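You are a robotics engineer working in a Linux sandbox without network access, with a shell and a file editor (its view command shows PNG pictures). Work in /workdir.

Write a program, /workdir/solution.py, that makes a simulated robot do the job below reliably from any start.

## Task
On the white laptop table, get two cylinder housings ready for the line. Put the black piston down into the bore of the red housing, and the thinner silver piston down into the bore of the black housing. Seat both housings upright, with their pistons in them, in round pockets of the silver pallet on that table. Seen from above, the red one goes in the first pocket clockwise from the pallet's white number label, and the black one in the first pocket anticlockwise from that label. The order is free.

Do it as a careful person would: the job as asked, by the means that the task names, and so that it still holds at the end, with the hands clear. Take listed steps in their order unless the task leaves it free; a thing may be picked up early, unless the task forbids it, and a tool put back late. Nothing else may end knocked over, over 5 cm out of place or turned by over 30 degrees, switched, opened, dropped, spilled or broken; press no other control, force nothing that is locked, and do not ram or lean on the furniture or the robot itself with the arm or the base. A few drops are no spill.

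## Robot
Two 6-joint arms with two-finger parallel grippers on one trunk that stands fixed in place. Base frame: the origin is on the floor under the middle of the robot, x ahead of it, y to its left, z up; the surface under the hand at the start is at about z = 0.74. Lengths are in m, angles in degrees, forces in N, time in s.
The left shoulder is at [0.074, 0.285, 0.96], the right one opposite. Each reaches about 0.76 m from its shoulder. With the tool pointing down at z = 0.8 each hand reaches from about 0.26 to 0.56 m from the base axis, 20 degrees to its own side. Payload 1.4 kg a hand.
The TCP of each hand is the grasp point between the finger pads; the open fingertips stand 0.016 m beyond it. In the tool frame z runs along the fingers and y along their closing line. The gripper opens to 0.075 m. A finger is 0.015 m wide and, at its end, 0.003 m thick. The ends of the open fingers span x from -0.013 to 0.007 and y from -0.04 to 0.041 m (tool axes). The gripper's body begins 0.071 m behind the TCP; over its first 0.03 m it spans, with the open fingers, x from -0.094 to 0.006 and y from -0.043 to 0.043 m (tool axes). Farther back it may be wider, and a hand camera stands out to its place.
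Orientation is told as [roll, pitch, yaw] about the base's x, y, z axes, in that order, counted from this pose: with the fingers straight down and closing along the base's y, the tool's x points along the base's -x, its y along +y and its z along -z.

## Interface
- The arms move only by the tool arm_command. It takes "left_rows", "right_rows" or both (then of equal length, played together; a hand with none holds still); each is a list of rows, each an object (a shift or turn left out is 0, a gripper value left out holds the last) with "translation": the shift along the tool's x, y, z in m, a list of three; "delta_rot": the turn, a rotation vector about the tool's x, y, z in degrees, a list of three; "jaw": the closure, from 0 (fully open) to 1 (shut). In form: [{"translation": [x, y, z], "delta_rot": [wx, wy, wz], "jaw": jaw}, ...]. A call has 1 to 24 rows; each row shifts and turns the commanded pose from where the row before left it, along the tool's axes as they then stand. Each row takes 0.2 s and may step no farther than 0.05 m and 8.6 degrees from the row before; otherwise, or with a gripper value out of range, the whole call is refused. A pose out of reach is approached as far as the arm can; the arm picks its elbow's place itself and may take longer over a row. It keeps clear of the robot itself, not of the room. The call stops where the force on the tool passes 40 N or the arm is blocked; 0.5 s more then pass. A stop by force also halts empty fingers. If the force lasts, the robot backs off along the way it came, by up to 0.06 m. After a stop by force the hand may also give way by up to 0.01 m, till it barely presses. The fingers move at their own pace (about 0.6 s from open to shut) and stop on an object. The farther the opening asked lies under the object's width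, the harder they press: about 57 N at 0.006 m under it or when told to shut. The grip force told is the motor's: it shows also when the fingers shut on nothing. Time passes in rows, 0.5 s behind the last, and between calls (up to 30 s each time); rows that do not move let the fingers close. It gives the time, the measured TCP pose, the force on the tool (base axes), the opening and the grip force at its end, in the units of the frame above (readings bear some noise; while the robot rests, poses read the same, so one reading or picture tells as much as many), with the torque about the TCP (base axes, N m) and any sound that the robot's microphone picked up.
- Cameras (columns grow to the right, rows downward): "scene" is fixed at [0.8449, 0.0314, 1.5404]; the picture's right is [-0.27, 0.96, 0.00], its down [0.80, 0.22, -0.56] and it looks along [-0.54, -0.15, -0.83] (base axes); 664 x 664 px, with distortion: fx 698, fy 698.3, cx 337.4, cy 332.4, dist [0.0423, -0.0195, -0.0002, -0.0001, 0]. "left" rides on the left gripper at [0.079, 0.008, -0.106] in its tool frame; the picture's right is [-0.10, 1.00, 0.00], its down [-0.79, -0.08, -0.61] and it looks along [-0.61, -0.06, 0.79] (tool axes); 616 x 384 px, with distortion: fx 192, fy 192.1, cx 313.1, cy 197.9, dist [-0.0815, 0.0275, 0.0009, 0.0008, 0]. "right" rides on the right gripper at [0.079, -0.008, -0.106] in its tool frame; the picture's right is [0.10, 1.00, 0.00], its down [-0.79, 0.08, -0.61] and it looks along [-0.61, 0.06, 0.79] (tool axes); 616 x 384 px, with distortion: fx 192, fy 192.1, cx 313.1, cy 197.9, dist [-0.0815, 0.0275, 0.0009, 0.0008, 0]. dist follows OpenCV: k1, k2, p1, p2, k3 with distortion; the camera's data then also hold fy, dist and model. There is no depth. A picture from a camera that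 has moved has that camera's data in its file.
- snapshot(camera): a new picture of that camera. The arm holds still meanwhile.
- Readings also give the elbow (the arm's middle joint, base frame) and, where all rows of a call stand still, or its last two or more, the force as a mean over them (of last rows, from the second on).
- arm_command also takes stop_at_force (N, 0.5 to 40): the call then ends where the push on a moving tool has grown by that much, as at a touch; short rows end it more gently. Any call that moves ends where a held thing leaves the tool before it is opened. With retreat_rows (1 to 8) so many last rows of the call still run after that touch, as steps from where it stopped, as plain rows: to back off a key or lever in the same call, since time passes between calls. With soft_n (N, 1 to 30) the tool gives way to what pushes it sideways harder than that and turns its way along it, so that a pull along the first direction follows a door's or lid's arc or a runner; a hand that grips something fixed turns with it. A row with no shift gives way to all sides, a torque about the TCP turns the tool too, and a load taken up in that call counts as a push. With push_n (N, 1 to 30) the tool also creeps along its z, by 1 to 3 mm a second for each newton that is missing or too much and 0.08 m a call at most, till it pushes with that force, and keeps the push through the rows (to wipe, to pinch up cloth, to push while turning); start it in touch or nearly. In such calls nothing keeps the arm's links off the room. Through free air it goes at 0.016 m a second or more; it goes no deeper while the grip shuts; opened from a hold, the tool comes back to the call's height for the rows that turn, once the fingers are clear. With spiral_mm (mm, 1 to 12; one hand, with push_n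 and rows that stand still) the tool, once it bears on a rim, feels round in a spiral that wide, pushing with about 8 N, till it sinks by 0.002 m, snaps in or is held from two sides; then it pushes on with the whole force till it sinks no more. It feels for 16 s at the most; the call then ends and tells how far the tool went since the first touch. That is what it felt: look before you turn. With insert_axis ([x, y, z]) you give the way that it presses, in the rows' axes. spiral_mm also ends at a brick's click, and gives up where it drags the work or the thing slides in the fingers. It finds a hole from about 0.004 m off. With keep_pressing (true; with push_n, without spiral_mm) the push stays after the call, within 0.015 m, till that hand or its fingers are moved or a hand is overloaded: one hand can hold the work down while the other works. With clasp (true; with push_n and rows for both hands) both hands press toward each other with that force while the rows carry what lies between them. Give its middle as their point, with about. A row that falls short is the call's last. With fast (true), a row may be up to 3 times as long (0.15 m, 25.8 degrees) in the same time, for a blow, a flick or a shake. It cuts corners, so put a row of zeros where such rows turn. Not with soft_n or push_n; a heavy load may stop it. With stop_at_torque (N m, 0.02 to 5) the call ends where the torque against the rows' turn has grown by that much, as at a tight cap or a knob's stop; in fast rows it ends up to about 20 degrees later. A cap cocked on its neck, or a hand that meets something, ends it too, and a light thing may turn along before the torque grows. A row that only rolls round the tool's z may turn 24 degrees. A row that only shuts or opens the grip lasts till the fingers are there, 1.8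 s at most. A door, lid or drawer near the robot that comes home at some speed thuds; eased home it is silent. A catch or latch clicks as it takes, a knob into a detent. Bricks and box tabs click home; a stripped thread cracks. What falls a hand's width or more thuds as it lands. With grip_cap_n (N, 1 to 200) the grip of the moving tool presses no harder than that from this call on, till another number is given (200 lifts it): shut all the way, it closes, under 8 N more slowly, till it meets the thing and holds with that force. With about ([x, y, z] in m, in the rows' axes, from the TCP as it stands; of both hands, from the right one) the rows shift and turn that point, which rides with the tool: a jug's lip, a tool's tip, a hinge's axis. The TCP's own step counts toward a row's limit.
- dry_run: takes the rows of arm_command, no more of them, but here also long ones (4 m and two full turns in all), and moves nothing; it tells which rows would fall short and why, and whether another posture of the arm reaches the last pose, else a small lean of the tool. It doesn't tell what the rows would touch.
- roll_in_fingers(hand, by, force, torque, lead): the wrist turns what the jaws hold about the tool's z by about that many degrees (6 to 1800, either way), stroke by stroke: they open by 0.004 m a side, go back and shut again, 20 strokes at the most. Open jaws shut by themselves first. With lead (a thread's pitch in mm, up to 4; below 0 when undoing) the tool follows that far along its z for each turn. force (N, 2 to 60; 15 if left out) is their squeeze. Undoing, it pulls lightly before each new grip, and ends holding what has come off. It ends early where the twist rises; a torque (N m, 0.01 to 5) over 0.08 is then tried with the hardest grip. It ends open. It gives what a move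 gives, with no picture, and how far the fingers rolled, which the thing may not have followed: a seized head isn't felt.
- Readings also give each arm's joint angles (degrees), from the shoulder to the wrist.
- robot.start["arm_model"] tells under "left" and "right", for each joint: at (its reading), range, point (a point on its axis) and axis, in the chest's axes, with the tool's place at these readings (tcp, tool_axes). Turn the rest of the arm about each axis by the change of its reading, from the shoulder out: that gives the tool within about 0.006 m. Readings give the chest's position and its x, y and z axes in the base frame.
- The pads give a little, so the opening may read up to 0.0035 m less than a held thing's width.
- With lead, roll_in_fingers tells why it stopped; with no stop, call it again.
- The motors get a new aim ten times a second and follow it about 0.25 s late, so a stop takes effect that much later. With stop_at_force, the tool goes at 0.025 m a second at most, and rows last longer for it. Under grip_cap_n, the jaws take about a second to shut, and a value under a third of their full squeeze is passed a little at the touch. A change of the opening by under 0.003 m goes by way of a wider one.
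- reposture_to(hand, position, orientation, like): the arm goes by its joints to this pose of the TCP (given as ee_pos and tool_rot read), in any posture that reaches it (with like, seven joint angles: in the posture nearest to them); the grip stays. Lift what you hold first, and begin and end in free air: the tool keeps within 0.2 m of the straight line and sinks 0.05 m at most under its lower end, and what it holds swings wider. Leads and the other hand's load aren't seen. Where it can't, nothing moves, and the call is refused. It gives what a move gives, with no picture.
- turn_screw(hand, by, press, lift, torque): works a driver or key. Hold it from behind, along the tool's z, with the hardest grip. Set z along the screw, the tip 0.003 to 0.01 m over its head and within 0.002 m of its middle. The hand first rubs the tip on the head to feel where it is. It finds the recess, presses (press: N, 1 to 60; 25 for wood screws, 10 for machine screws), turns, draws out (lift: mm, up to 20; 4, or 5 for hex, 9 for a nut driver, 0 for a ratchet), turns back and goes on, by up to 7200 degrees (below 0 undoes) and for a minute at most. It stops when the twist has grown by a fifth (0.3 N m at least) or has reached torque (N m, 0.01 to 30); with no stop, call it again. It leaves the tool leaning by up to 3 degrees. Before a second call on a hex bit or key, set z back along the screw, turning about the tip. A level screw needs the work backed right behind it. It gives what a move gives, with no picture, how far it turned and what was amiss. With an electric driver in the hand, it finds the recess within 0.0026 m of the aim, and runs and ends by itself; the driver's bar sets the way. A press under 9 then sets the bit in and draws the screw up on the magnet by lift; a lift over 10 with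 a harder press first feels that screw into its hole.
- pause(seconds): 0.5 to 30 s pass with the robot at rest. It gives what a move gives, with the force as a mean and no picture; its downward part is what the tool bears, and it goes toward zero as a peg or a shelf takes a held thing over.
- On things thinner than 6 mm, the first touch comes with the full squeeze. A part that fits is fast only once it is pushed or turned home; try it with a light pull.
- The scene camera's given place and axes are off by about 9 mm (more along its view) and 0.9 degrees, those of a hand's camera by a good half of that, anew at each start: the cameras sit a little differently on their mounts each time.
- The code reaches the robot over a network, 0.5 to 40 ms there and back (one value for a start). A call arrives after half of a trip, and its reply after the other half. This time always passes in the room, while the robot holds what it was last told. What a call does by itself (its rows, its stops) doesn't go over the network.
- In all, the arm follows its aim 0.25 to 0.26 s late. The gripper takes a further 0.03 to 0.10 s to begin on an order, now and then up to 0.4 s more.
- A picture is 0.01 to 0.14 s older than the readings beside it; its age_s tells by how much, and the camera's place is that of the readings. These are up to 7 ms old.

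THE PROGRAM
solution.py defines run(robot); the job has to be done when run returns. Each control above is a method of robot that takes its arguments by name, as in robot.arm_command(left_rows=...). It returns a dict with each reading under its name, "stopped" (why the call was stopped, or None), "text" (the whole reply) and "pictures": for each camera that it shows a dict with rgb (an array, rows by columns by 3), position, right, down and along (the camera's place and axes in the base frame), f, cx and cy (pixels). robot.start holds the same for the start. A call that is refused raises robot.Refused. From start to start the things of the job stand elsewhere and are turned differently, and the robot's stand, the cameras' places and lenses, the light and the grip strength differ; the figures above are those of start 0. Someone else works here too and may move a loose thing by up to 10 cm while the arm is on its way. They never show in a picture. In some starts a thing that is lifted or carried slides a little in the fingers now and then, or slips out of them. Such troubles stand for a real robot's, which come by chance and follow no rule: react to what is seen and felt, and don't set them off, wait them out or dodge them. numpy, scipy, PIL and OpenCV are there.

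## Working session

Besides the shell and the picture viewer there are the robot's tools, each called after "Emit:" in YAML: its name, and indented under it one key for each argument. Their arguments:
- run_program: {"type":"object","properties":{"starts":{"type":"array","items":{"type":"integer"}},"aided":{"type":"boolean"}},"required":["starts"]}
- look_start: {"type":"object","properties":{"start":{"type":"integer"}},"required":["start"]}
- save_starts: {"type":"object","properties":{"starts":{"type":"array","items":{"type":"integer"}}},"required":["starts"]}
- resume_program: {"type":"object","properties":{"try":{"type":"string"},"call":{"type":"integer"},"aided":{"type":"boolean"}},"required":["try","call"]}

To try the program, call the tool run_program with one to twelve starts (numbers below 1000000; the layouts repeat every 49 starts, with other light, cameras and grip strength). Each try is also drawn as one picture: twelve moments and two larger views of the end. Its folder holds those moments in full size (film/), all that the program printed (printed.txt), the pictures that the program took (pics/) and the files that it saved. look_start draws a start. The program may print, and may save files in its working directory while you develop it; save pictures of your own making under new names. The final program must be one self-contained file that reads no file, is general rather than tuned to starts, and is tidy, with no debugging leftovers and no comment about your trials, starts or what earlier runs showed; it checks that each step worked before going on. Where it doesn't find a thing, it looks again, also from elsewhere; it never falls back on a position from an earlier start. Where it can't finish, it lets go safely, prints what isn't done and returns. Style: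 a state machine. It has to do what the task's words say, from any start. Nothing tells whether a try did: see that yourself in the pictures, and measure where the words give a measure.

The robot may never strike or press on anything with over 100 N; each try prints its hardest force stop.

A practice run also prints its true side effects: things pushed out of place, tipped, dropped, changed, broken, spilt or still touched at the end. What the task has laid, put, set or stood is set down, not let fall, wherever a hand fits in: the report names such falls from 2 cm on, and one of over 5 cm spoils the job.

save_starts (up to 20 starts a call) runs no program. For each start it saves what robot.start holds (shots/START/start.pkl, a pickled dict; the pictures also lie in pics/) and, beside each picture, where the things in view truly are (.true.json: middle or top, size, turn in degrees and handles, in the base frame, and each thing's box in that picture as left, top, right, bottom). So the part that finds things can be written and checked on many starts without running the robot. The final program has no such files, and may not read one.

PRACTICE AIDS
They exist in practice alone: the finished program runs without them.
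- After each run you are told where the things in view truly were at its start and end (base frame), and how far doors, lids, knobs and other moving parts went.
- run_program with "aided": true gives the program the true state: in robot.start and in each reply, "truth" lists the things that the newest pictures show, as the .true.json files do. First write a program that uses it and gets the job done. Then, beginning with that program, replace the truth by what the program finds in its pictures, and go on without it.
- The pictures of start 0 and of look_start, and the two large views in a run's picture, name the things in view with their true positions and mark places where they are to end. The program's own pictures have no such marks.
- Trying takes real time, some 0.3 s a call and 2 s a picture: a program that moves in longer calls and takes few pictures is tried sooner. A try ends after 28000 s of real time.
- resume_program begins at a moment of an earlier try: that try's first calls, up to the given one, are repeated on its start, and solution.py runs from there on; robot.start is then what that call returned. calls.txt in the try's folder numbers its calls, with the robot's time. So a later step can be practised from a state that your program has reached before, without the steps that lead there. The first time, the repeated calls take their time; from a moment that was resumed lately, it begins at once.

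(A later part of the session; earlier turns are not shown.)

Emit:
run_program:
  starts: [25,27,28,32,33,34]
  aided: true

```text
start 25: the program ran to its end; ended at 332 s after 177 calls; force stops 0; side effects: none; picture: runs/022_start25/film.png
truly, at the start (base frame, m): large piston middle [0.664, -0.152, 0.752], turned -84.0 degrees; housing red top [0.479, -0.208, 0.743], turned 139.0 degrees; small piston middle [0.404, -0.255, 0.752], turned 148.0 degrees; housing black top [0.339, -0.114, 0.743], turned -135.0 degrees; large-bore housing middle [0.479, -0.208, 0.752], turned 129.0 degrees; fourth pocket of pallet 04 top [0.378, -0.01, 0.777], turned -27.0 degrees; small-bore housing middle [0.339, -0.114, 0.752], turned -41.0 degrees; second pocket of pallet 04 top [0.429, 0.089, 0.777], turned -27.0 degrees; network plug tab middle [0.308, -0.215, 0.765], turned to -0.0 degrees (shut 0.0, open 18.0); network plug middle [0.309, -0.214, 0.754], turned -137.0 degrees; carrier pallet middle [0.373, 0.055, 0.76], turned -27.0 degrees; laptop middle [0.192, -0.378, 0.752], turned -137.0 degrees; large-bore housing middle [0.481, -0.339, 0.752], turned 135.0 degrees; network lead middle [0.479, -0.046, 0.745]; laptop lid middle [0.323, -0.518, 0.869], turned to 125.1 degrees (shut 0.0, open 135.0)
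truly, at the end (base frame, m): large piston middle [0.377, -0.009, 0.792], turned -61.0 degrees; housing red top [0.378, -0.009, 0.78], turned 174.0 degrees; small piston middle [0.429, 0.089, 0.792], turned 167.0 degrees; housing black top [0.429, 0.089, 0.78], turned -118.0 degrees; large-bore housing middle [0.378, -0.009, 0.789], turned 164.0 degrees; fourth pocket of pallet 04 top [0.378, -0.01, 0.777], turned -27.0 degrees; small-bore housing middle [0.429, 0.089, 0.789], turned -24.0 degrees; second pocket of pallet 04 top [0.429, 0.089, 0.777], turned -27.0 degrees; laptop lid middle [0.323, -0.518, 0.869], turned to 125.1 degrees (shut 0.0, open 135.0); laptop middle [0.192, -0.378, 0.752], turned -137.0 degrees; network plug tab middle [0.308, -0.215, 0.765], turned to -0.0 degrees (shut 0.0, open 18.0); network plug middle [0.309, -0.214, 0.754], turned -137.0 degrees; large-bore housing middle [0.481, -0.339, 0.752], turned 135.0 degrees
truly, parts that move: network plug tab turns from 0 (shut) to 18 (open) degrees: -0 at the start, -0 to -0 on the way, -0 at the end; laptop lid turns from 0 (shut) to 135 (open) degrees: 125.1 at the start, 125.1 to 125.1 on the way, 125.1 at the end; air pressure knob turns from 0 (shut) to 240 (open) degrees: 180 at the start, 180 to 180 on the way, 180 at the end
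the silver piston is not seated
Done: both housings are in their pockets, each with its piston.

start 27: the program ran to its end; ended at 320 s after 173 calls; force stops 0; side effects: none; picture: runs/022_start27/film.png
truly, at the start (base frame, m): large piston middle [0.515, -0.281, 0.752], turned -127.0 degrees; housing red top [0.641, -0.309, 0.743], turned -128.0 degrees; small piston middle [0.535, -0.358, 0.752], turned -173.0 degrees; housing black top [0.434, -0.255, 0.743], turned -35.0 degrees; large-bore housing middle [0.641, -0.309, 0.752], turned -138.0 degrees; fourth pocket of pallet 04 top [0.352, -0.128, 0.777], turned -67.0 degrees; small-bore housing middle [0.434, -0.255, 0.752], turned 59.0 degrees; second pocket of pallet 04 top [0.454, -0.084, 0.777], turned -67.0 degrees; network plug tab middle [0.344, -0.321, 0.765], turned to -0.0 degrees (shut 0.0, open 18.0); network plug middle [0.344, -0.32, 0.754], turned -137.0 degrees; carrier pallet middle [0.39, -0.074, 0.76], turned -67.0 degrees; laptop middle [0.228, -0.484, 0.752], turned -137.0 degrees; laptop lid middle [0.358, -0.624, 0.869], turned to 125.1 degrees (shut 0.0, open 135.0); large-bore housing middle [0.516, -0.445, 0.752], turned 135.0 degrees; network lead middle [0.514, -0.152, 0.745]
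truly, at the end (base frame, m): large piston middle [0.351, -0.126, 0.792], turned -100.0 degrees; housing red top [0.352, -0.127, 0.78], turned -85.0 degrees; small piston middle [0.453, -0.084, 0.792], turned -135.0 degrees; housing black top [0.453, -0.084, 0.78], turned 13.0 degrees; large-bore housing middle [0.352, -0.127, 0.789], turned -95.0 degrees; fourth pocket of pallet 04 top [0.352, -0.128, 0.777], turned -67.0 degrees; small-bore housing middle [0.453, -0.084, 0.789], turned 107.0 degrees; second pocket of pallet 04 top [0.454, -0.084, 0.777], turned -67.0 degrees; laptop lid middle [0.358, -0.624, 0.869], turned to 125.1 degrees (shut 0.0, open 135.0); network plug tab middle [0.344, -0.321, 0.765], turned to -0.0 degrees (shut 0.0, open 18.0); laptop middle [0.228, -0.484, 0.752], turned -137.0 degrees; network plug middle [0.344, -0.32, 0.754], turned -137.0 degrees; large-bore housing middle [0.516, -0.445, 0.752], turned 135.0 degrees
truly, parts that move: network plug tab turns from 0 (shut) to 18 (open) degrees: -0 at the start, -0 to -0 on the way, -0 at the end; laptop lid turns from 0 (shut) to 135 (open) degrees: 125.1 at the start, 125.1 to 125.1 on the way, 125.1 at the end; air pressure knob turns from 0 (shut) to 240 (open) degrees: 180 at the start, 180 to 180 on the way, 180 at the end
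the silver piston is not seated
Done: both housings are in their pockets, each with its piston.

start 28: the program ran to its end; ended at 852 s after 251 calls; force stops 0; side effects: none; picture: runs/022_start28/film.png
truly, at the start (base frame, m): large piston middle [0.635, -0.201, 0.752], turned 33.0 degrees; housing red top [0.556, -0.25, 0.743], turned -147.0 degrees; small piston middle [0.525, -0.293, 0.752], turned -1.0 degrees; housing black top [0.524, -0.148, 0.743], turned 153.0 degrees; large-bore housing middle [0.556, -0.25, 0.752], turned -157.0 degrees; fourth pocket of pallet 04 top [0.353, 0.017, 0.777], turned -125.0 degrees; small-bore housing middle [0.524, -0.148, 0.752], turned -113.0 degrees; second pocket of pallet 04 top [0.443, -0.048, 0.777], turned -125.0 degrees; laptop lid middle [0.358, -0.553, 0.869], turned to 125.1 degrees (shut 0.0, open 135.0); network plug tab middle [0.344, -0.25, 0.765], turned to -0.0 degrees (shut 0.0, open 18.0); network plug middle [0.344, -0.25, 0.754], turned -137.0 degrees; large-bore housing middle [0.516, -0.375, 0.752], turned 135.0 degrees; laptop middle [0.228, -0.413, 0.752], turned -137.0 degrees; carrier pallet middle [0.418, 0.012, 0.76], turned -125.0 degrees; network lead middle [0.514, -0.081, 0.745]; paper sheet middle [0.757, -0.335, 0.74]
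truly, at the end (base frame, m): large piston middle [0.354, 0.016, 0.792], turned 59.0 degrees; housing red top [0.355, 0.017, 0.78], turned -103.0 degrees; small piston middle [0.452, -0.042, 0.805], turned 33.0 degrees; housing black top [0.445, -0.045, 0.78], turned 167.0 degrees; large-bore housing middle [0.355, 0.017, 0.789], turned -113.0 degrees; fourth pocket of pallet 04 top [0.355, 0.017, 0.777], turned -125.0 degrees; small-bore housing middle [0.445, -0.045, 0.789], turned -99.0 degrees; second pocket of pallet 04 top [0.446, -0.046, 0.777], turned -125.0 degrees; laptop lid middle [0.358, -0.553, 0.869], turned to 125.1 degrees (shut 0.0, open 135.0); laptop middle [0.228, -0.413, 0.752], turned -137.0 degrees; network plug tab middle [0.344, -0.25, 0.765], turned to -0.0 degrees (shut 0.0, open 18.0); network plug middle [0.344, -0.25, 0.754], turned -137.0 degrees
truly, parts that move: laptop lid turns from 0 (shut) to 135 (open) degrees: 125.1 at the start, 125.1 to 125.1 on the way, 125.1 at the end; network plug tab turns from 0 (shut) to 18 (open) degrees: -0 at the start, -0 to -0 on the way, -0 at the end; air pressure knob turns from 0 (shut) to 240 (open) degrees: 180 at the start, 180 to 180 on the way, 180 at the end
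the silver piston is not seated
Not done: the silver piston is not in its place.

start 32: the program ran to its end; ended at 324 s after 173 calls; force stops 0; side effects: none; picture: runs/022_start32/film.png
truly, at the start (base frame, m): large piston middle [0.59, -0.287, 0.752], turned 138.0 degrees; housing red top [0.637, -0.334, 0.743], turned 41.0 degrees; small piston middle [0.56, -0.315, 0.752], turned 117.0 degrees; housing black top [0.517, -0.204, 0.743], turned -115.0 degrees; large-bore housing middle [0.637, -0.334, 0.752], turned 31.0 degrees; fourth pocket of pallet 04 top [0.305, -0.136, 0.777], turned -50.0 degrees; small-bore housing middle [0.517, -0.204, 0.752], turned -21.0 degrees; second pocket of pallet 04 top [0.39, -0.064, 0.777], turned -50.0 degrees; carrier pallet middle [0.326, -0.074, 0.76], turned -50.0 degrees; laptop middle [0.298, -0.413, 0.752], turned -137.0 degrees; laptop lid middle [0.429, -0.553, 0.869], turned to 125.1 degrees (shut 0.0, open 135.0); network plug tab middle [0.414, -0.25, 0.765], turned to -0.0 degrees (shut 0.0, open 18.0); network plug middle [0.415, -0.25, 0.754], turned -137.0 degrees; large-bore housing middle [0.587, -0.375, 0.752], turned 135.0 degrees; network lead middle [0.585, -0.081, 0.745]
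truly, at the end (base frame, m): large piston middle [0.303, -0.136, 0.792], turned -161.0 degrees; housing red top [0.303, -0.136, 0.78], turned 108.0 degrees; small piston middle [0.388, -0.066, 0.792], turned 145.0 degrees; housing black top [0.388, -0.065, 0.78], turned -92.0 degrees; large-bore housing middle [0.303, -0.136, 0.789], turned 98.0 degrees; fourth pocket of pallet 04 top [0.303, -0.136, 0.777], turned -50.0 degrees; small-bore housing middle [0.388, -0.065, 0.789], turned 2.0 degrees; second pocket of pallet 04 top [0.389, -0.065, 0.777], turned -50.0 degrees; laptop lid middle [0.429, -0.553, 0.869], turned to 125.1 degrees (shut 0.0, open 135.0); laptop middle [0.298, -0.413, 0.752], turned -137.0 degrees; network plug tab middle [0.414, -0.25, 0.765], turned to -0.0 degrees (shut 0.0, open 18.0); network plug middle [0.415, -0.25, 0.754], turned -137.0 degrees
truly, parts that move: laptop lid turns from 0 (shut) to 135 (open) degrees: 125.1 at the start, 125.1 to 125.1 on the way, 125.1 at the end; network plug tab turns from 0 (shut) to 18 (open) degrees: -0 at the start, -0 to -0 on the way, -0 at the end
the silver piston is not seated
Done: both housings are in their pockets, each with its piston.

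start 33: the program ran to its end; ended at 277 s after 163 calls; force stops 0; side effects: none; picture: runs/022_start33/film.png
truly, at the start (base frame, m): large piston middle [0.653, -0.081, 0.752], turned -10.0 degrees; housing red top [0.548, -0.145, 0.743], turned 95.0 degrees; small piston middle [0.542, -0.251, 0.752], turned 101.0 degrees; housing black top [0.421, -0.148, 0.743], turned -50.0 degrees; large-bore housing middle [0.548, -0.145, 0.752], turned 85.0 degrees; fourth pocket of pallet 04 top [0.301, 0.03, 0.776], turned -45.0 degrees; small-bore housing middle [0.421, -0.148, 0.752], turned 44.0 degrees; second pocket of pallet 04 top [0.379, 0.109, 0.776], turned -45.0 degrees; network plug tab middle [0.308, -0.215, 0.765], turned to -0.0 degrees (shut 0.0, open 18.0); network plug middle [0.309, -0.214, 0.754], turned -137.0 degrees; laptop lid middle [0.323, -0.518, 0.869], turned to 125.1 degrees (shut 0.0, open 135.0); laptop middle [0.192, -0.378, 0.752], turned -137.0 degrees; large-bore housing middle [0.481, -0.339, 0.752], turned 135.0 degrees; network lead middle [0.479, -0.046, 0.745]; emergency stop middle [0.537, 0.813, 0.87], slid to 0.0 (shut 0.0, open 0.007); air shut-off valve middle [0.727, 0.621, 0.853], turned to 90.0 degrees (shut 0.0, open 90.0)
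truly, at the end (base frame, m): large piston middle [0.301, 0.031, 0.791], turned 30.0 degrees; housing red top [0.301, 0.031, 0.779], turned 132.0 degrees; small piston middle [0.377, 0.109, 0.791], turned 134.0 degrees; housing black top [0.378, 0.108, 0.779], turned -21.0 degrees; large-bore housing middle [0.301, 0.031, 0.788], turned 122.0 degrees; fourth pocket of pallet 04 top [0.3, 0.03, 0.776], turned -45.0 degrees; small-bore housing middle [0.378, 0.109, 0.788], turned 73.0 degrees; second pocket of pallet 04 top [0.379, 0.109, 0.776], turned -45.0 degrees; laptop lid middle [0.323, -0.518, 0.869], turned to 125.1 degrees (shut 0.0, open 135.0); laptop middle [0.192, -0.378, 0.752], turned -137.0 degrees; network plug tab middle [0.308, -0.215, 0.765], turned to -0.0 degrees (shut 0.0, open 18.0); network plug middle [0.309, -0.214, 0.754], turned -137.0 degrees; large-bore housing middle [0.481, -0.339, 0.752], turned 135.0 degrees
truly, parts that move: network plug tab turns from 0 (shut) to 18 (open) degrees: -0 at the start, -0 to -0 on the way, -0 at the end; laptop lid turns from 0 (shut) to 135 (open) degrees: 125.1 at the start, 125.1 to 125.1 on the way, 125.1 at the end; emergency stop slides from 0 (shut) to 7 (open) mm: 0 at the start, 0 to 0 on the way, 0 at the end; air shut-off valve turns from 0 (shut) to 90 (open) degrees: 90 at the start, 90 to 90 on the way, 90 at the end; main switch turns from 0 (shut) to 90 (open) degrees: 90 at the start, 90 to 90 on the way, 90 at the end; air pressure knob turns from 0 (shut) to 240 (open) degrees: 180 at the start, 180 to 180 on the way, 180 at the end
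Done: both housings are in their pockets, each with its piston.

start 34: the program ran to its end; ended at 734 s after 273 calls; force stops 0; side effects: none; picture: runs/022_start34/film.png
truly, at the start (base frame, m): large piston middle [0.529, -0.356, 0.752], turned -107.0 degrees; housing red top [0.602, -0.32, 0.743], turned -17.0 degrees; small piston middle [0.506, -0.296, 0.752], turned -155.0 degrees; housing black top [0.415, -0.243, 0.743], turned 51.0 degrees; large-bore housing middle [0.602, -0.32, 0.752], turned -27.0 degrees; fourth pocket of pallet 04 top [0.41, 0.073, 0.777], turned 126.0 degrees; small-bore housing middle [0.415, -0.243, 0.753], turned 145.0 degrees; second pocket of pallet 04 top [0.32, 0.008, 0.777], turned 126.0 degrees; carrier pallet middle [0.385, 0.013, 0.76], turned 126.0 degrees; laptop middle [0.228, -0.484, 0.752], turned -137.0 degrees; laptop lid middle [0.358, -0.624, 0.869], turned to 125.1 degrees (shut 0.0, open 135.0); network plug tab middle [0.344, -0.321, 0.765], turned to -0.0 degrees (shut 0.0, open 18.0); network lead middle [0.514, -0.152, 0.746]; network plug middle [0.344, -0.32, 0.754], turned -137.0 degrees; large-bore housing middle [0.516, -0.445, 0.752], turned 135.0 degrees
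truly, at the end (base frame, m): large piston middle [0.41, 0.075, 0.792], turned -56.0 degrees; housing red top [0.41, 0.074, 0.78], turned 46.0 degrees; small piston middle [0.324, 0.015, 0.805], turned -130.0 degrees; housing black top [0.32, 0.009, 0.78], turned 78.0 degrees; large-bore housing middle [0.41, 0.074, 0.789], turned 36.0 degrees; fourth pocket of pallet 04 top [0.41, 0.073, 0.777], turned 126.0 degrees; small-bore housing middle [0.32, 0.009, 0.789], turned 172.0 degrees; second pocket of pallet 04 top [0.32, 0.008, 0.777], turned 126.0 degrees; laptop lid middle [0.358, -0.624, 0.868], turned to 125.2 degrees (shut 0.0, open 135.0); network plug tab middle [0.344, -0.321, 0.765], turned to -0.0 degrees (shut 0.0, open 18.0); laptop middle [0.228, -0.484, 0.752], turned -137.0 degrees; network plug middle [0.344, -0.32, 0.754], turned -137.0 degrees; large-bore housing middle [0.516, -0.445, 0.752], turned 135.0 degrees
truly, parts that move: laptop lid turns from 0 (shut) to 135 (open) degrees: 125.1 at the start, 125.1 to 125.2 on the way, 125.2 at the end; network plug tab turns from 0 (shut) to 18 (open) degrees: -0 at the start, -0 to -0 on the way, -0 at the end; air pressure knob turns from 0 (shut) to 240 (open) degrees: 180 at the start, 180 to 180 on the way, 180 at the end
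the silver piston is not seated
Not done: the silver piston is not in its place.
```

```bash
cd /workdir; ls; ls dev dev/src; wc -l dev/src/*
```

```text
dev
pics
runs
shots
solution.py
start0
dev:
bak
brief.sh
build.py
cam.py
cells.pkl
common.py
crop.py
d1.py
d2.py
d3.py
d4.py
d5.py
d6.py
d7.py
dbg.py
dbgf.py
ds.py
e1.py
e2.py
e3.py
e4.py
e5.py
e6.py
ed.py
f1.py
f2.py
f3.py
f4.py
f5.py
f6.py
f7.py
false0.pkl
false1.pkl
finger.npy
fingfit.pkl
fit0.py
flow.sh
force.py
g1.py
g2.py
g3.py
g4.py
g5.py
g6.py
g7.py
h1.py
h2.py
h3.py
h4.py
k1.py
kin.py
l1.py
l2.py
l3.py
lay.py
lib.py
lidm.py
lint.py
lp1.py
lp2.py
lp3.py
lp4.py
mounts.pkl
moves.py
mv.py
o0.txt
o1.txt
p1.py
p2.py
p3.py
p4.py
palavg.npy
palavg.py
pl.py
plot.py
ps.py
ps2.py
ps3.py
r1.py
r2.py
r3.py
r4.py
reach.py
seated.pkl
seg.sh
sim.py
slides.sh
sp0.py
sp1.py
sp2.py
sp3.py
sp4.py
sp5.py
sp6.py
sp7.py
sp8.py
src
st.py
summ.py
t1.pkl
t1.py
t2.pkl
t2.py
t3.py
t4.py
t5.py
tt.py
u1.py
u2.py
u3.py
u4.py
u5.py
v1.py
v2.py
viz.py
w1.py
w2.py
w3.py
w4.py
x1.py
x2.py
x3.py
x4.py
x5.py
x6.py
xlib.py

dev/src:
00_head.py
10_kinematics.py
20_edges.py
30_shapes.py
40_arm.py
50_find.py
55_world.py
60_plan.py
65_watch.py
70_job.py
   113 dev/src/00_head.py
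    77 dev/src/10_kinematics.py
   179 dev/src/20_edges.py
   274 dev/src/30_shapes.py
   207 dev/src/40_arm.py
   169 dev/src/50_find.py
   118 dev/src/55_world.py
   333 dev/src/60_plan.py
   176 dev/src/65_watch.py
   484 dev/src/70_job.py
  2130 total
```

```bash
cd /workdir/dev; cat flow.sh seg.sh slides.sh force.py; cat dbg.py | head -150
```

```text
#!/bin/bash
# flow.sh run from_t to_t : compact state flow
grep -E "^ *[0-9.]+ c[0-9]+|seating|discover|PRINT|STOP|part False|pallet False|housing False|piston False" /workdir/runs/$1/log.txt | awk -v a=${2:-0} -v b=${3:-99999} '/^ *[0-9.]+ c[0-9]+/{t=$1} t>=a&&t<=b' | sed -E 's/ cpu[0-9]+//; s/ +/ /g; s/ w[0-9.]+ q.*//; s/^ //; s/\.[0-9] c[0-9]+ / /; s/housing/h/g; s/piston/p/g; s/black /b/g; s/silver /s/g; s/red /r/g; s/False False False/no/; s/moved.*//; s/\[ +/[/; s/discover [a-z]+/disc/' | awk '{printf "%s|", $0} END{print ""}'
#!/bin/bash
# seg.sh run from_t to_t : the log between two times
awk -v a=$2 -v b=$3 '/^ *[0-9.]+ c[0-9]+/{t=$1} t>=a&&t<=b' /workdir/runs/$1/log.txt | sed -E 's/ cpu[0-9]+//; s/ +/ /g; s/\[ /[/g; s/ \]/]/g; s/\. / /g' | cut -c1-150
#!/bin/bash
# one line per insertion
for r in "$@"; do echo "== $r"; awk '
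/^ *[0-9.]+ c[0-9]+ land/ {if(l)print l; l=$4" "substr($5,1,1)" e"; s=$0; sub(/.*q\[/,"",s); split(s,q," "); l=l q[3]}
/slide cost/ {s=$0; sub(/.*tilt/,"t",s); sub(/droop.*/,"",s); sub(/off/,"",s); l=l" "s}
/pressed to/ {s=$0; sub(/.*pressed to /,"",s); sub(/\] \[.*/,"]",s); l=l">"s}
/^    seating/ {if(l){s=$0; sub(/ *seating/," S",s); l=l s}}
/^    piston/ {if(l){s=$0; sub(/ *piston/," P",s); gsub(/array|TRUE.*/,"",s); l=l s}}
/^ *[0-9.]+ c[0-9]+ (choose|align)/ {if(l)print l; l=""}
END{if(l)print l}' /workdir/runs/$r/log.txt | sed -E 's/ +/ /g; s/\[ /[/g; s/ \]/]/g; s/TRUE //g; s/\. / /g; s/\.\]/]/g'; done
# ---- forced faults (development only): spoil the first slide of each piston
FORCED = set()
_slide = Job.slide
def slide(J):
    if J.part.kind != 'piston' or J.part in FORCED: return _slide(J)
    FORCED.add(J.part); mode = int(abs(J.world.pallet[0, 3]) * 1e6) % 3
    if J.part == BLACK_PISTON and mode < 2:
        say('    FORCED deep')
        *_, middle, far_wall, home = SLIDES['piston']
        J.press([middle, far_wall], .06); J.press([home], .2)
        J.arm.travel([J.arm.posture(J.step.tool(J.hold, J.planner.entry(J.part), (0, -finger_height(J.hold) - 7 * MM, .35)))], .1, IN_PLANE, in_air=False)
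        say('    deep', off(J), finger_height(J.hold) / MM)
    else:
        say('    FORCED rim', mode)
        J.press([np.array([(-6, -3, 0), (-2.5, -3, 1), (-9, -3, .5)][mode]) * [MM, MM, 1]], .1)
    J.let_go(J.world.seat(J.part), RELEASE['piston'])
    return J.inspect
Job.slide = slide
wrap(Arm, 'set_opening', lambda r, b, A, o: o == RELEASE['piston'] and say(f'    opened to {A.width/MM:.1f}'))
# ---- debugging tail
import pickle, time
np.set_printoptions(precision=1, suppress=True, linewidth=200)
LOG, TEXT, CUR = [], open('log.txt', 'w'), dict(t=0, truth=None, job=None, state='')
def say(*a): print(*a, file=TEXT, flush=True)
import builtins
def print(*a, **k):
    builtins.print(*a, **k)
    if 'file' not in k: builtins.print('    PRINT', *a, file=TEXT, flush=True)
def truth_of(p):
    ts = CUR['truth'] or []
    get = lambda n: [t for t in ts if t['name'].startswith(n)]
    c = get({'black housing': 'small-bore housing', 'black piston': 'large piston', 'silver piston': 'small piston'}.get(str(p), 'large-bore housing'))
    k = get('fourth pocket' if p in (RED_HOUSING, BLACK_PISTON) else 'second pocket')
    if not c or not k: return ''
    t = min(c, key=lambda t: length(np.subtract(t['centre'], k[0]['top'])))
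    return f"TRUE {(np.subtract(t['centre'], k[0]['top']) / MM).round()} t{t['tilt']}"
def keep(view, kind, **more):
    J = CUR['job']
    LOG.append(dict(k='look', n=sum(e['k'] == 'look' for e in LOG), kind=kind, state=CUR['state'], part=str(J.part), rgb=view.rgb.astype(np.uint8), t=CUR['t'],
                    view={k: x for k, x in vars(view).items() if k not in ('rgb', 'light', 'smoothed')}, parts={str(p): x for p, x in J.world.parts.items()},
                    pallet=J.world.pallet, cell=J.world.cell, hold=J.hold, truth=CUR['truth'], placed=[str(p) for p in J.world.placed], **more))
    say('    look', LOG[-1]['n'], kind)
class Spy:
    def __init__(s, robot): s.r = robot; s.start = robot.start; s.Refused = robot.Refused; s.calls = 0
    def __getattr__(s, name):
        def call(**k):
            r = getattr(s.r, name)(**k); s.calls += 1
            CUR['t'] = r.get('time_s', CUR['t']); CUR['truth'] = r.get('truth', CUR['truth']); CUR['reply'] = r
            if name == 'reposture_to' and CUR['state'] != 'survey': say('    anchored', r['stopped'])
            if name == 'arm_command':
                side = 'left' if 'left_rows' in k else 'right'
                LOG.append(dict(k='cmd', call=s.calls, state=CUR['state'], rows=len(k[side + '_rows']), t=CUR['t'], f=r[side + '_contact_force'], pos=r[side + '_ee_pos'], w=r[side + '_width']))
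                if r['stopped'] or 'out of reach' in r['text'] or 'sound' in r['text']: say('    STOP/SOUND', r['stopped'], [l for l in r['text'].split('\n') if 'reach' in l or 'sound' in l], r[side + '_contact_force'])
            return r
        return call
def wrap(cls, name, after=None, before=None):
    f = getattr(cls, name)
    def g(self, *a, **k):
        b = before and before(self, *a, **k)
        r = f(self, *a, **k)
        if after: after(r, b, self, *a, **k)
        return r
    g.__name__ = name; setattr(cls, name, g)
wrap(Arm, 'look', lambda v, b, A: keep(v, A.side, read=A.read, width=A.width, mount=A.mount, offsets=A.offsets, tool=A.tool, doubt=A.doubt.copy(), shoulder=A.shoulder))
wrap(Job, 'scene_view', lambda v, b, J: keep(v, 'scene'))
def state_before(J, name):
    if name == 'land': say(f'    finger height {finger_height(J.hold)/MM:.1f}')
    CUR['state'] = name; say(f"{CUR['t']:6.1f} c{J.robot.calls} {name} {J.part} {J.arm.side[0]} w{J.arm.width/MM:.1f} q{(J.arm.read/DEG).round()} cpu{time.process_time():.0f}")
    if name == 'approach':
        T = J.grasp.tool(J.part, J.world.parts[J.part]); ax = J.world.parts[J.part][:3, 2]
        say(f'    grasp cost {J.grasp.cost:.1f} lean {lean_of(ax@T[:3,:3])/DEG:.0f} skew {np.arcsin(ax@T[:3,1])/DEG:.0f} far {(J.grasp.stops[0]-J.grasp.stops[2])[:3,3]/MM} at {J.world.parts[J.part][:3,3]/MM} tilt {tilt_of(J.world.parts[J.part])/DEG:.0f}')
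    if name == 'grip': say('    grasp error (tool)', (J.arm.tool[:3, 3] - J.grasp.tool(J.part, J.world.parts[J.part])[:3, 3]) @ J.arm.tool[:3, :3] / MM)
    if name == 'land': say(f'    slide cost {J.step.cost:.1f} tilt {J.step.tilt/DEG:.0f} off', off(J), 'droop', J.arm.droop / DEG)
def off(J):
    u = heading(J.step.plane); return np.array([u, np.cross(Z, u), Z]) @ ((J.arm.tool @ J.hold)[:3, 3] - J.planner.entry(J.part)) / MM
for n in 'survey choose calibrate find_pallet search examine approach grip lift carry align land slide inspect put_aside recover give_up finish'.split():
    wrap(Job, n, before=functools.partial(state_before, name=n))
wrap(Job, 'press', lambda r, b, J, *a: say('    pressed to', off(J), CUR['reply'][J.arm.side + '_contact_force']))
def travelled(r, b, A, postures, pace, frozen=(), in_air=True):
    e = length((tool_pose(A.base, postures[-1]) - A.tool)[:3, 3]) / MM
    LOG.append(dict(k='travel', state=CUR['state'], in_air=in_air, short=e, res=postures[-1] - A.joints, q=A.read, droop=A.droop))
    if in_air and e > 8: say(f'    short by {e:.0f}', (postures[-1] - A.joints) / DEG)
wrap(Arm, 'travel', travelled)
wrap(Arm, 'nudge', None, lambda A, *a: say('    before nudge', off(CUR['job'])))
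wrap(Arm, 'find_mount', lambda r, b, A, v: say('    mount', r, A.mount[:3, 3] / MM))
wrap(Arm, 'correct', lambda r, b, A, v, fit, truth, known, noise: say(f'    correct sup {fit.support:.2f} ev {fit.evidence:.0f} dev', (twist_between(fit.pose, truth) * np.r_[[1e3] * 3, [57.3] * 3])[known], 'offs', A.offsets * np.r_[[57.3] * 6, 1e3, 1e3]))
wrap(Observer, 'pallet', lambda r, b, O, *a: say('    pallet', r, 'moved', (twist_between(b, O.world.pallet) * np.r_[[1e3] * 3, [57.3] * 3])[[0, 1, 5]]), lambda O, *a: O.world.pallet)
wrap(Observer, 'part', lambda r, b, O, v, p, *a, **k: say('    part', r, 'moved', (O.world.parts[p][:3, 3] - b[:3, 3]) / MM, f'tilt {tilt_of(O.world.parts[p])/DEG:.0f}'), lambda O, v, p, *a, **k: O.world.parts[p])
wrap(Observer, 'hold', lambda r, b, O, v, p, h: say('    hold', r[:3, 3] / MM, f'lean {lean_of(r[:3,2])/DEG:.1f} change', (r[:3, 3] - h[:3, 3]) / MM, f'{(lean_of(r[:3,2])-lean_of(h[:3,2]))/DEG:.1f}', 'KEPT' if r is h else '', f'est {((O.arm.tool@r@frame(.5*p.height*Z))[:3,3]-O.world.seat(O.world.housing_for.get(p,p))[:3,3])/MM} t{tilt_of(O.arm.tool@r)/DEG:.0f}' if CUR['state'] == 'align' else '', truth_of(p) if CUR['state'] == 'align' else ''))
wrap(Observer, 'seating', lambda r, b, O, v, p: say(f'    seating {r[0]:.2f}', truth_of(p)))
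wrap(Observer, 'housing', lambda r, b, O, v, p, *a: say('    housing', r, (O.world.parts[p][:3, 3] - O.world.seat(p)[:3, 3]) / MM, f'tilt {tilt_of(O.world.parts[p])/DEG:.1f}'))
wrap(Observer, 'piston_seated', lambda r, b, O, v, p: say('    piston', r, CUR['shift'], truth_of(p)))
def spy_fn(name, after):
    f = globals()[name]
    def g(*a, **k):
        r = f(*a, **k); after(r, *a, **k); return r
    globals()[name] = g
spy_fn('best_shift', lambda r, v, sh, g, s: isinstance(sh, RodEnd) and CUR.update(shift=((r[0][:3, 3] - g[:3, 3]) / MM, round(float(r[1]), 1))))
spy_fn('fit_part', lambda r, v, p, g, *a, **k: CUR['state'] not in ('survey', 'search') and say(f'      fit {p} x{len(g)}', r and f'merit {r.merit:.2f} sup {r.support:.2f} seen {r.seen:.2f} ev {r.evidence:.0f} z {r.pose[2,3]/MM:.1f} tilt {tilt_of(r.pose)/DEG:.1f}'))
spy_fn('search_part', lambda r, v, p, c, h, fl, *a: r and r.merit > .5 and say(f'      search {p} floor {fl:.3f} merit {r.merit:.2f} sup {r.support:.2f}', r.pose[:3, 3] / MM, round(tilt_of(r.pose) / DEG)))
wrap(Observer, 'laptop', lambda r, b, O, v: say('    laptop moved', (twist_between(b, O.world.cell) * np.r_[[1e3] * 3, [57.3] * 3])[[0, 1, 5]]), lambda O, v: O.world.cell)
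spy_fn('discover', lambda r, v, W, p, *a: say('    discover', p, r, r and W.parts[p][:3, 3] / MM, r and round(tilt_of(W.parts[p]) / DEG)))
spy_fn('search_pallet', lambda r, *a: say(f'    search_pallet {r.support:.2f}', r.pose[:3, 3] / MM, round(bearing(r.pose[:3, 0]) / DEG)))
def run(robot):
    J = CUR['job'] = Job(Spy(robot))
    try: J.run()
    except Exception:
        import traceback; say(traceback.format_exc()); raise
    finally: pickle.dump(LOG, open('log.pkl', 'wb'))
```

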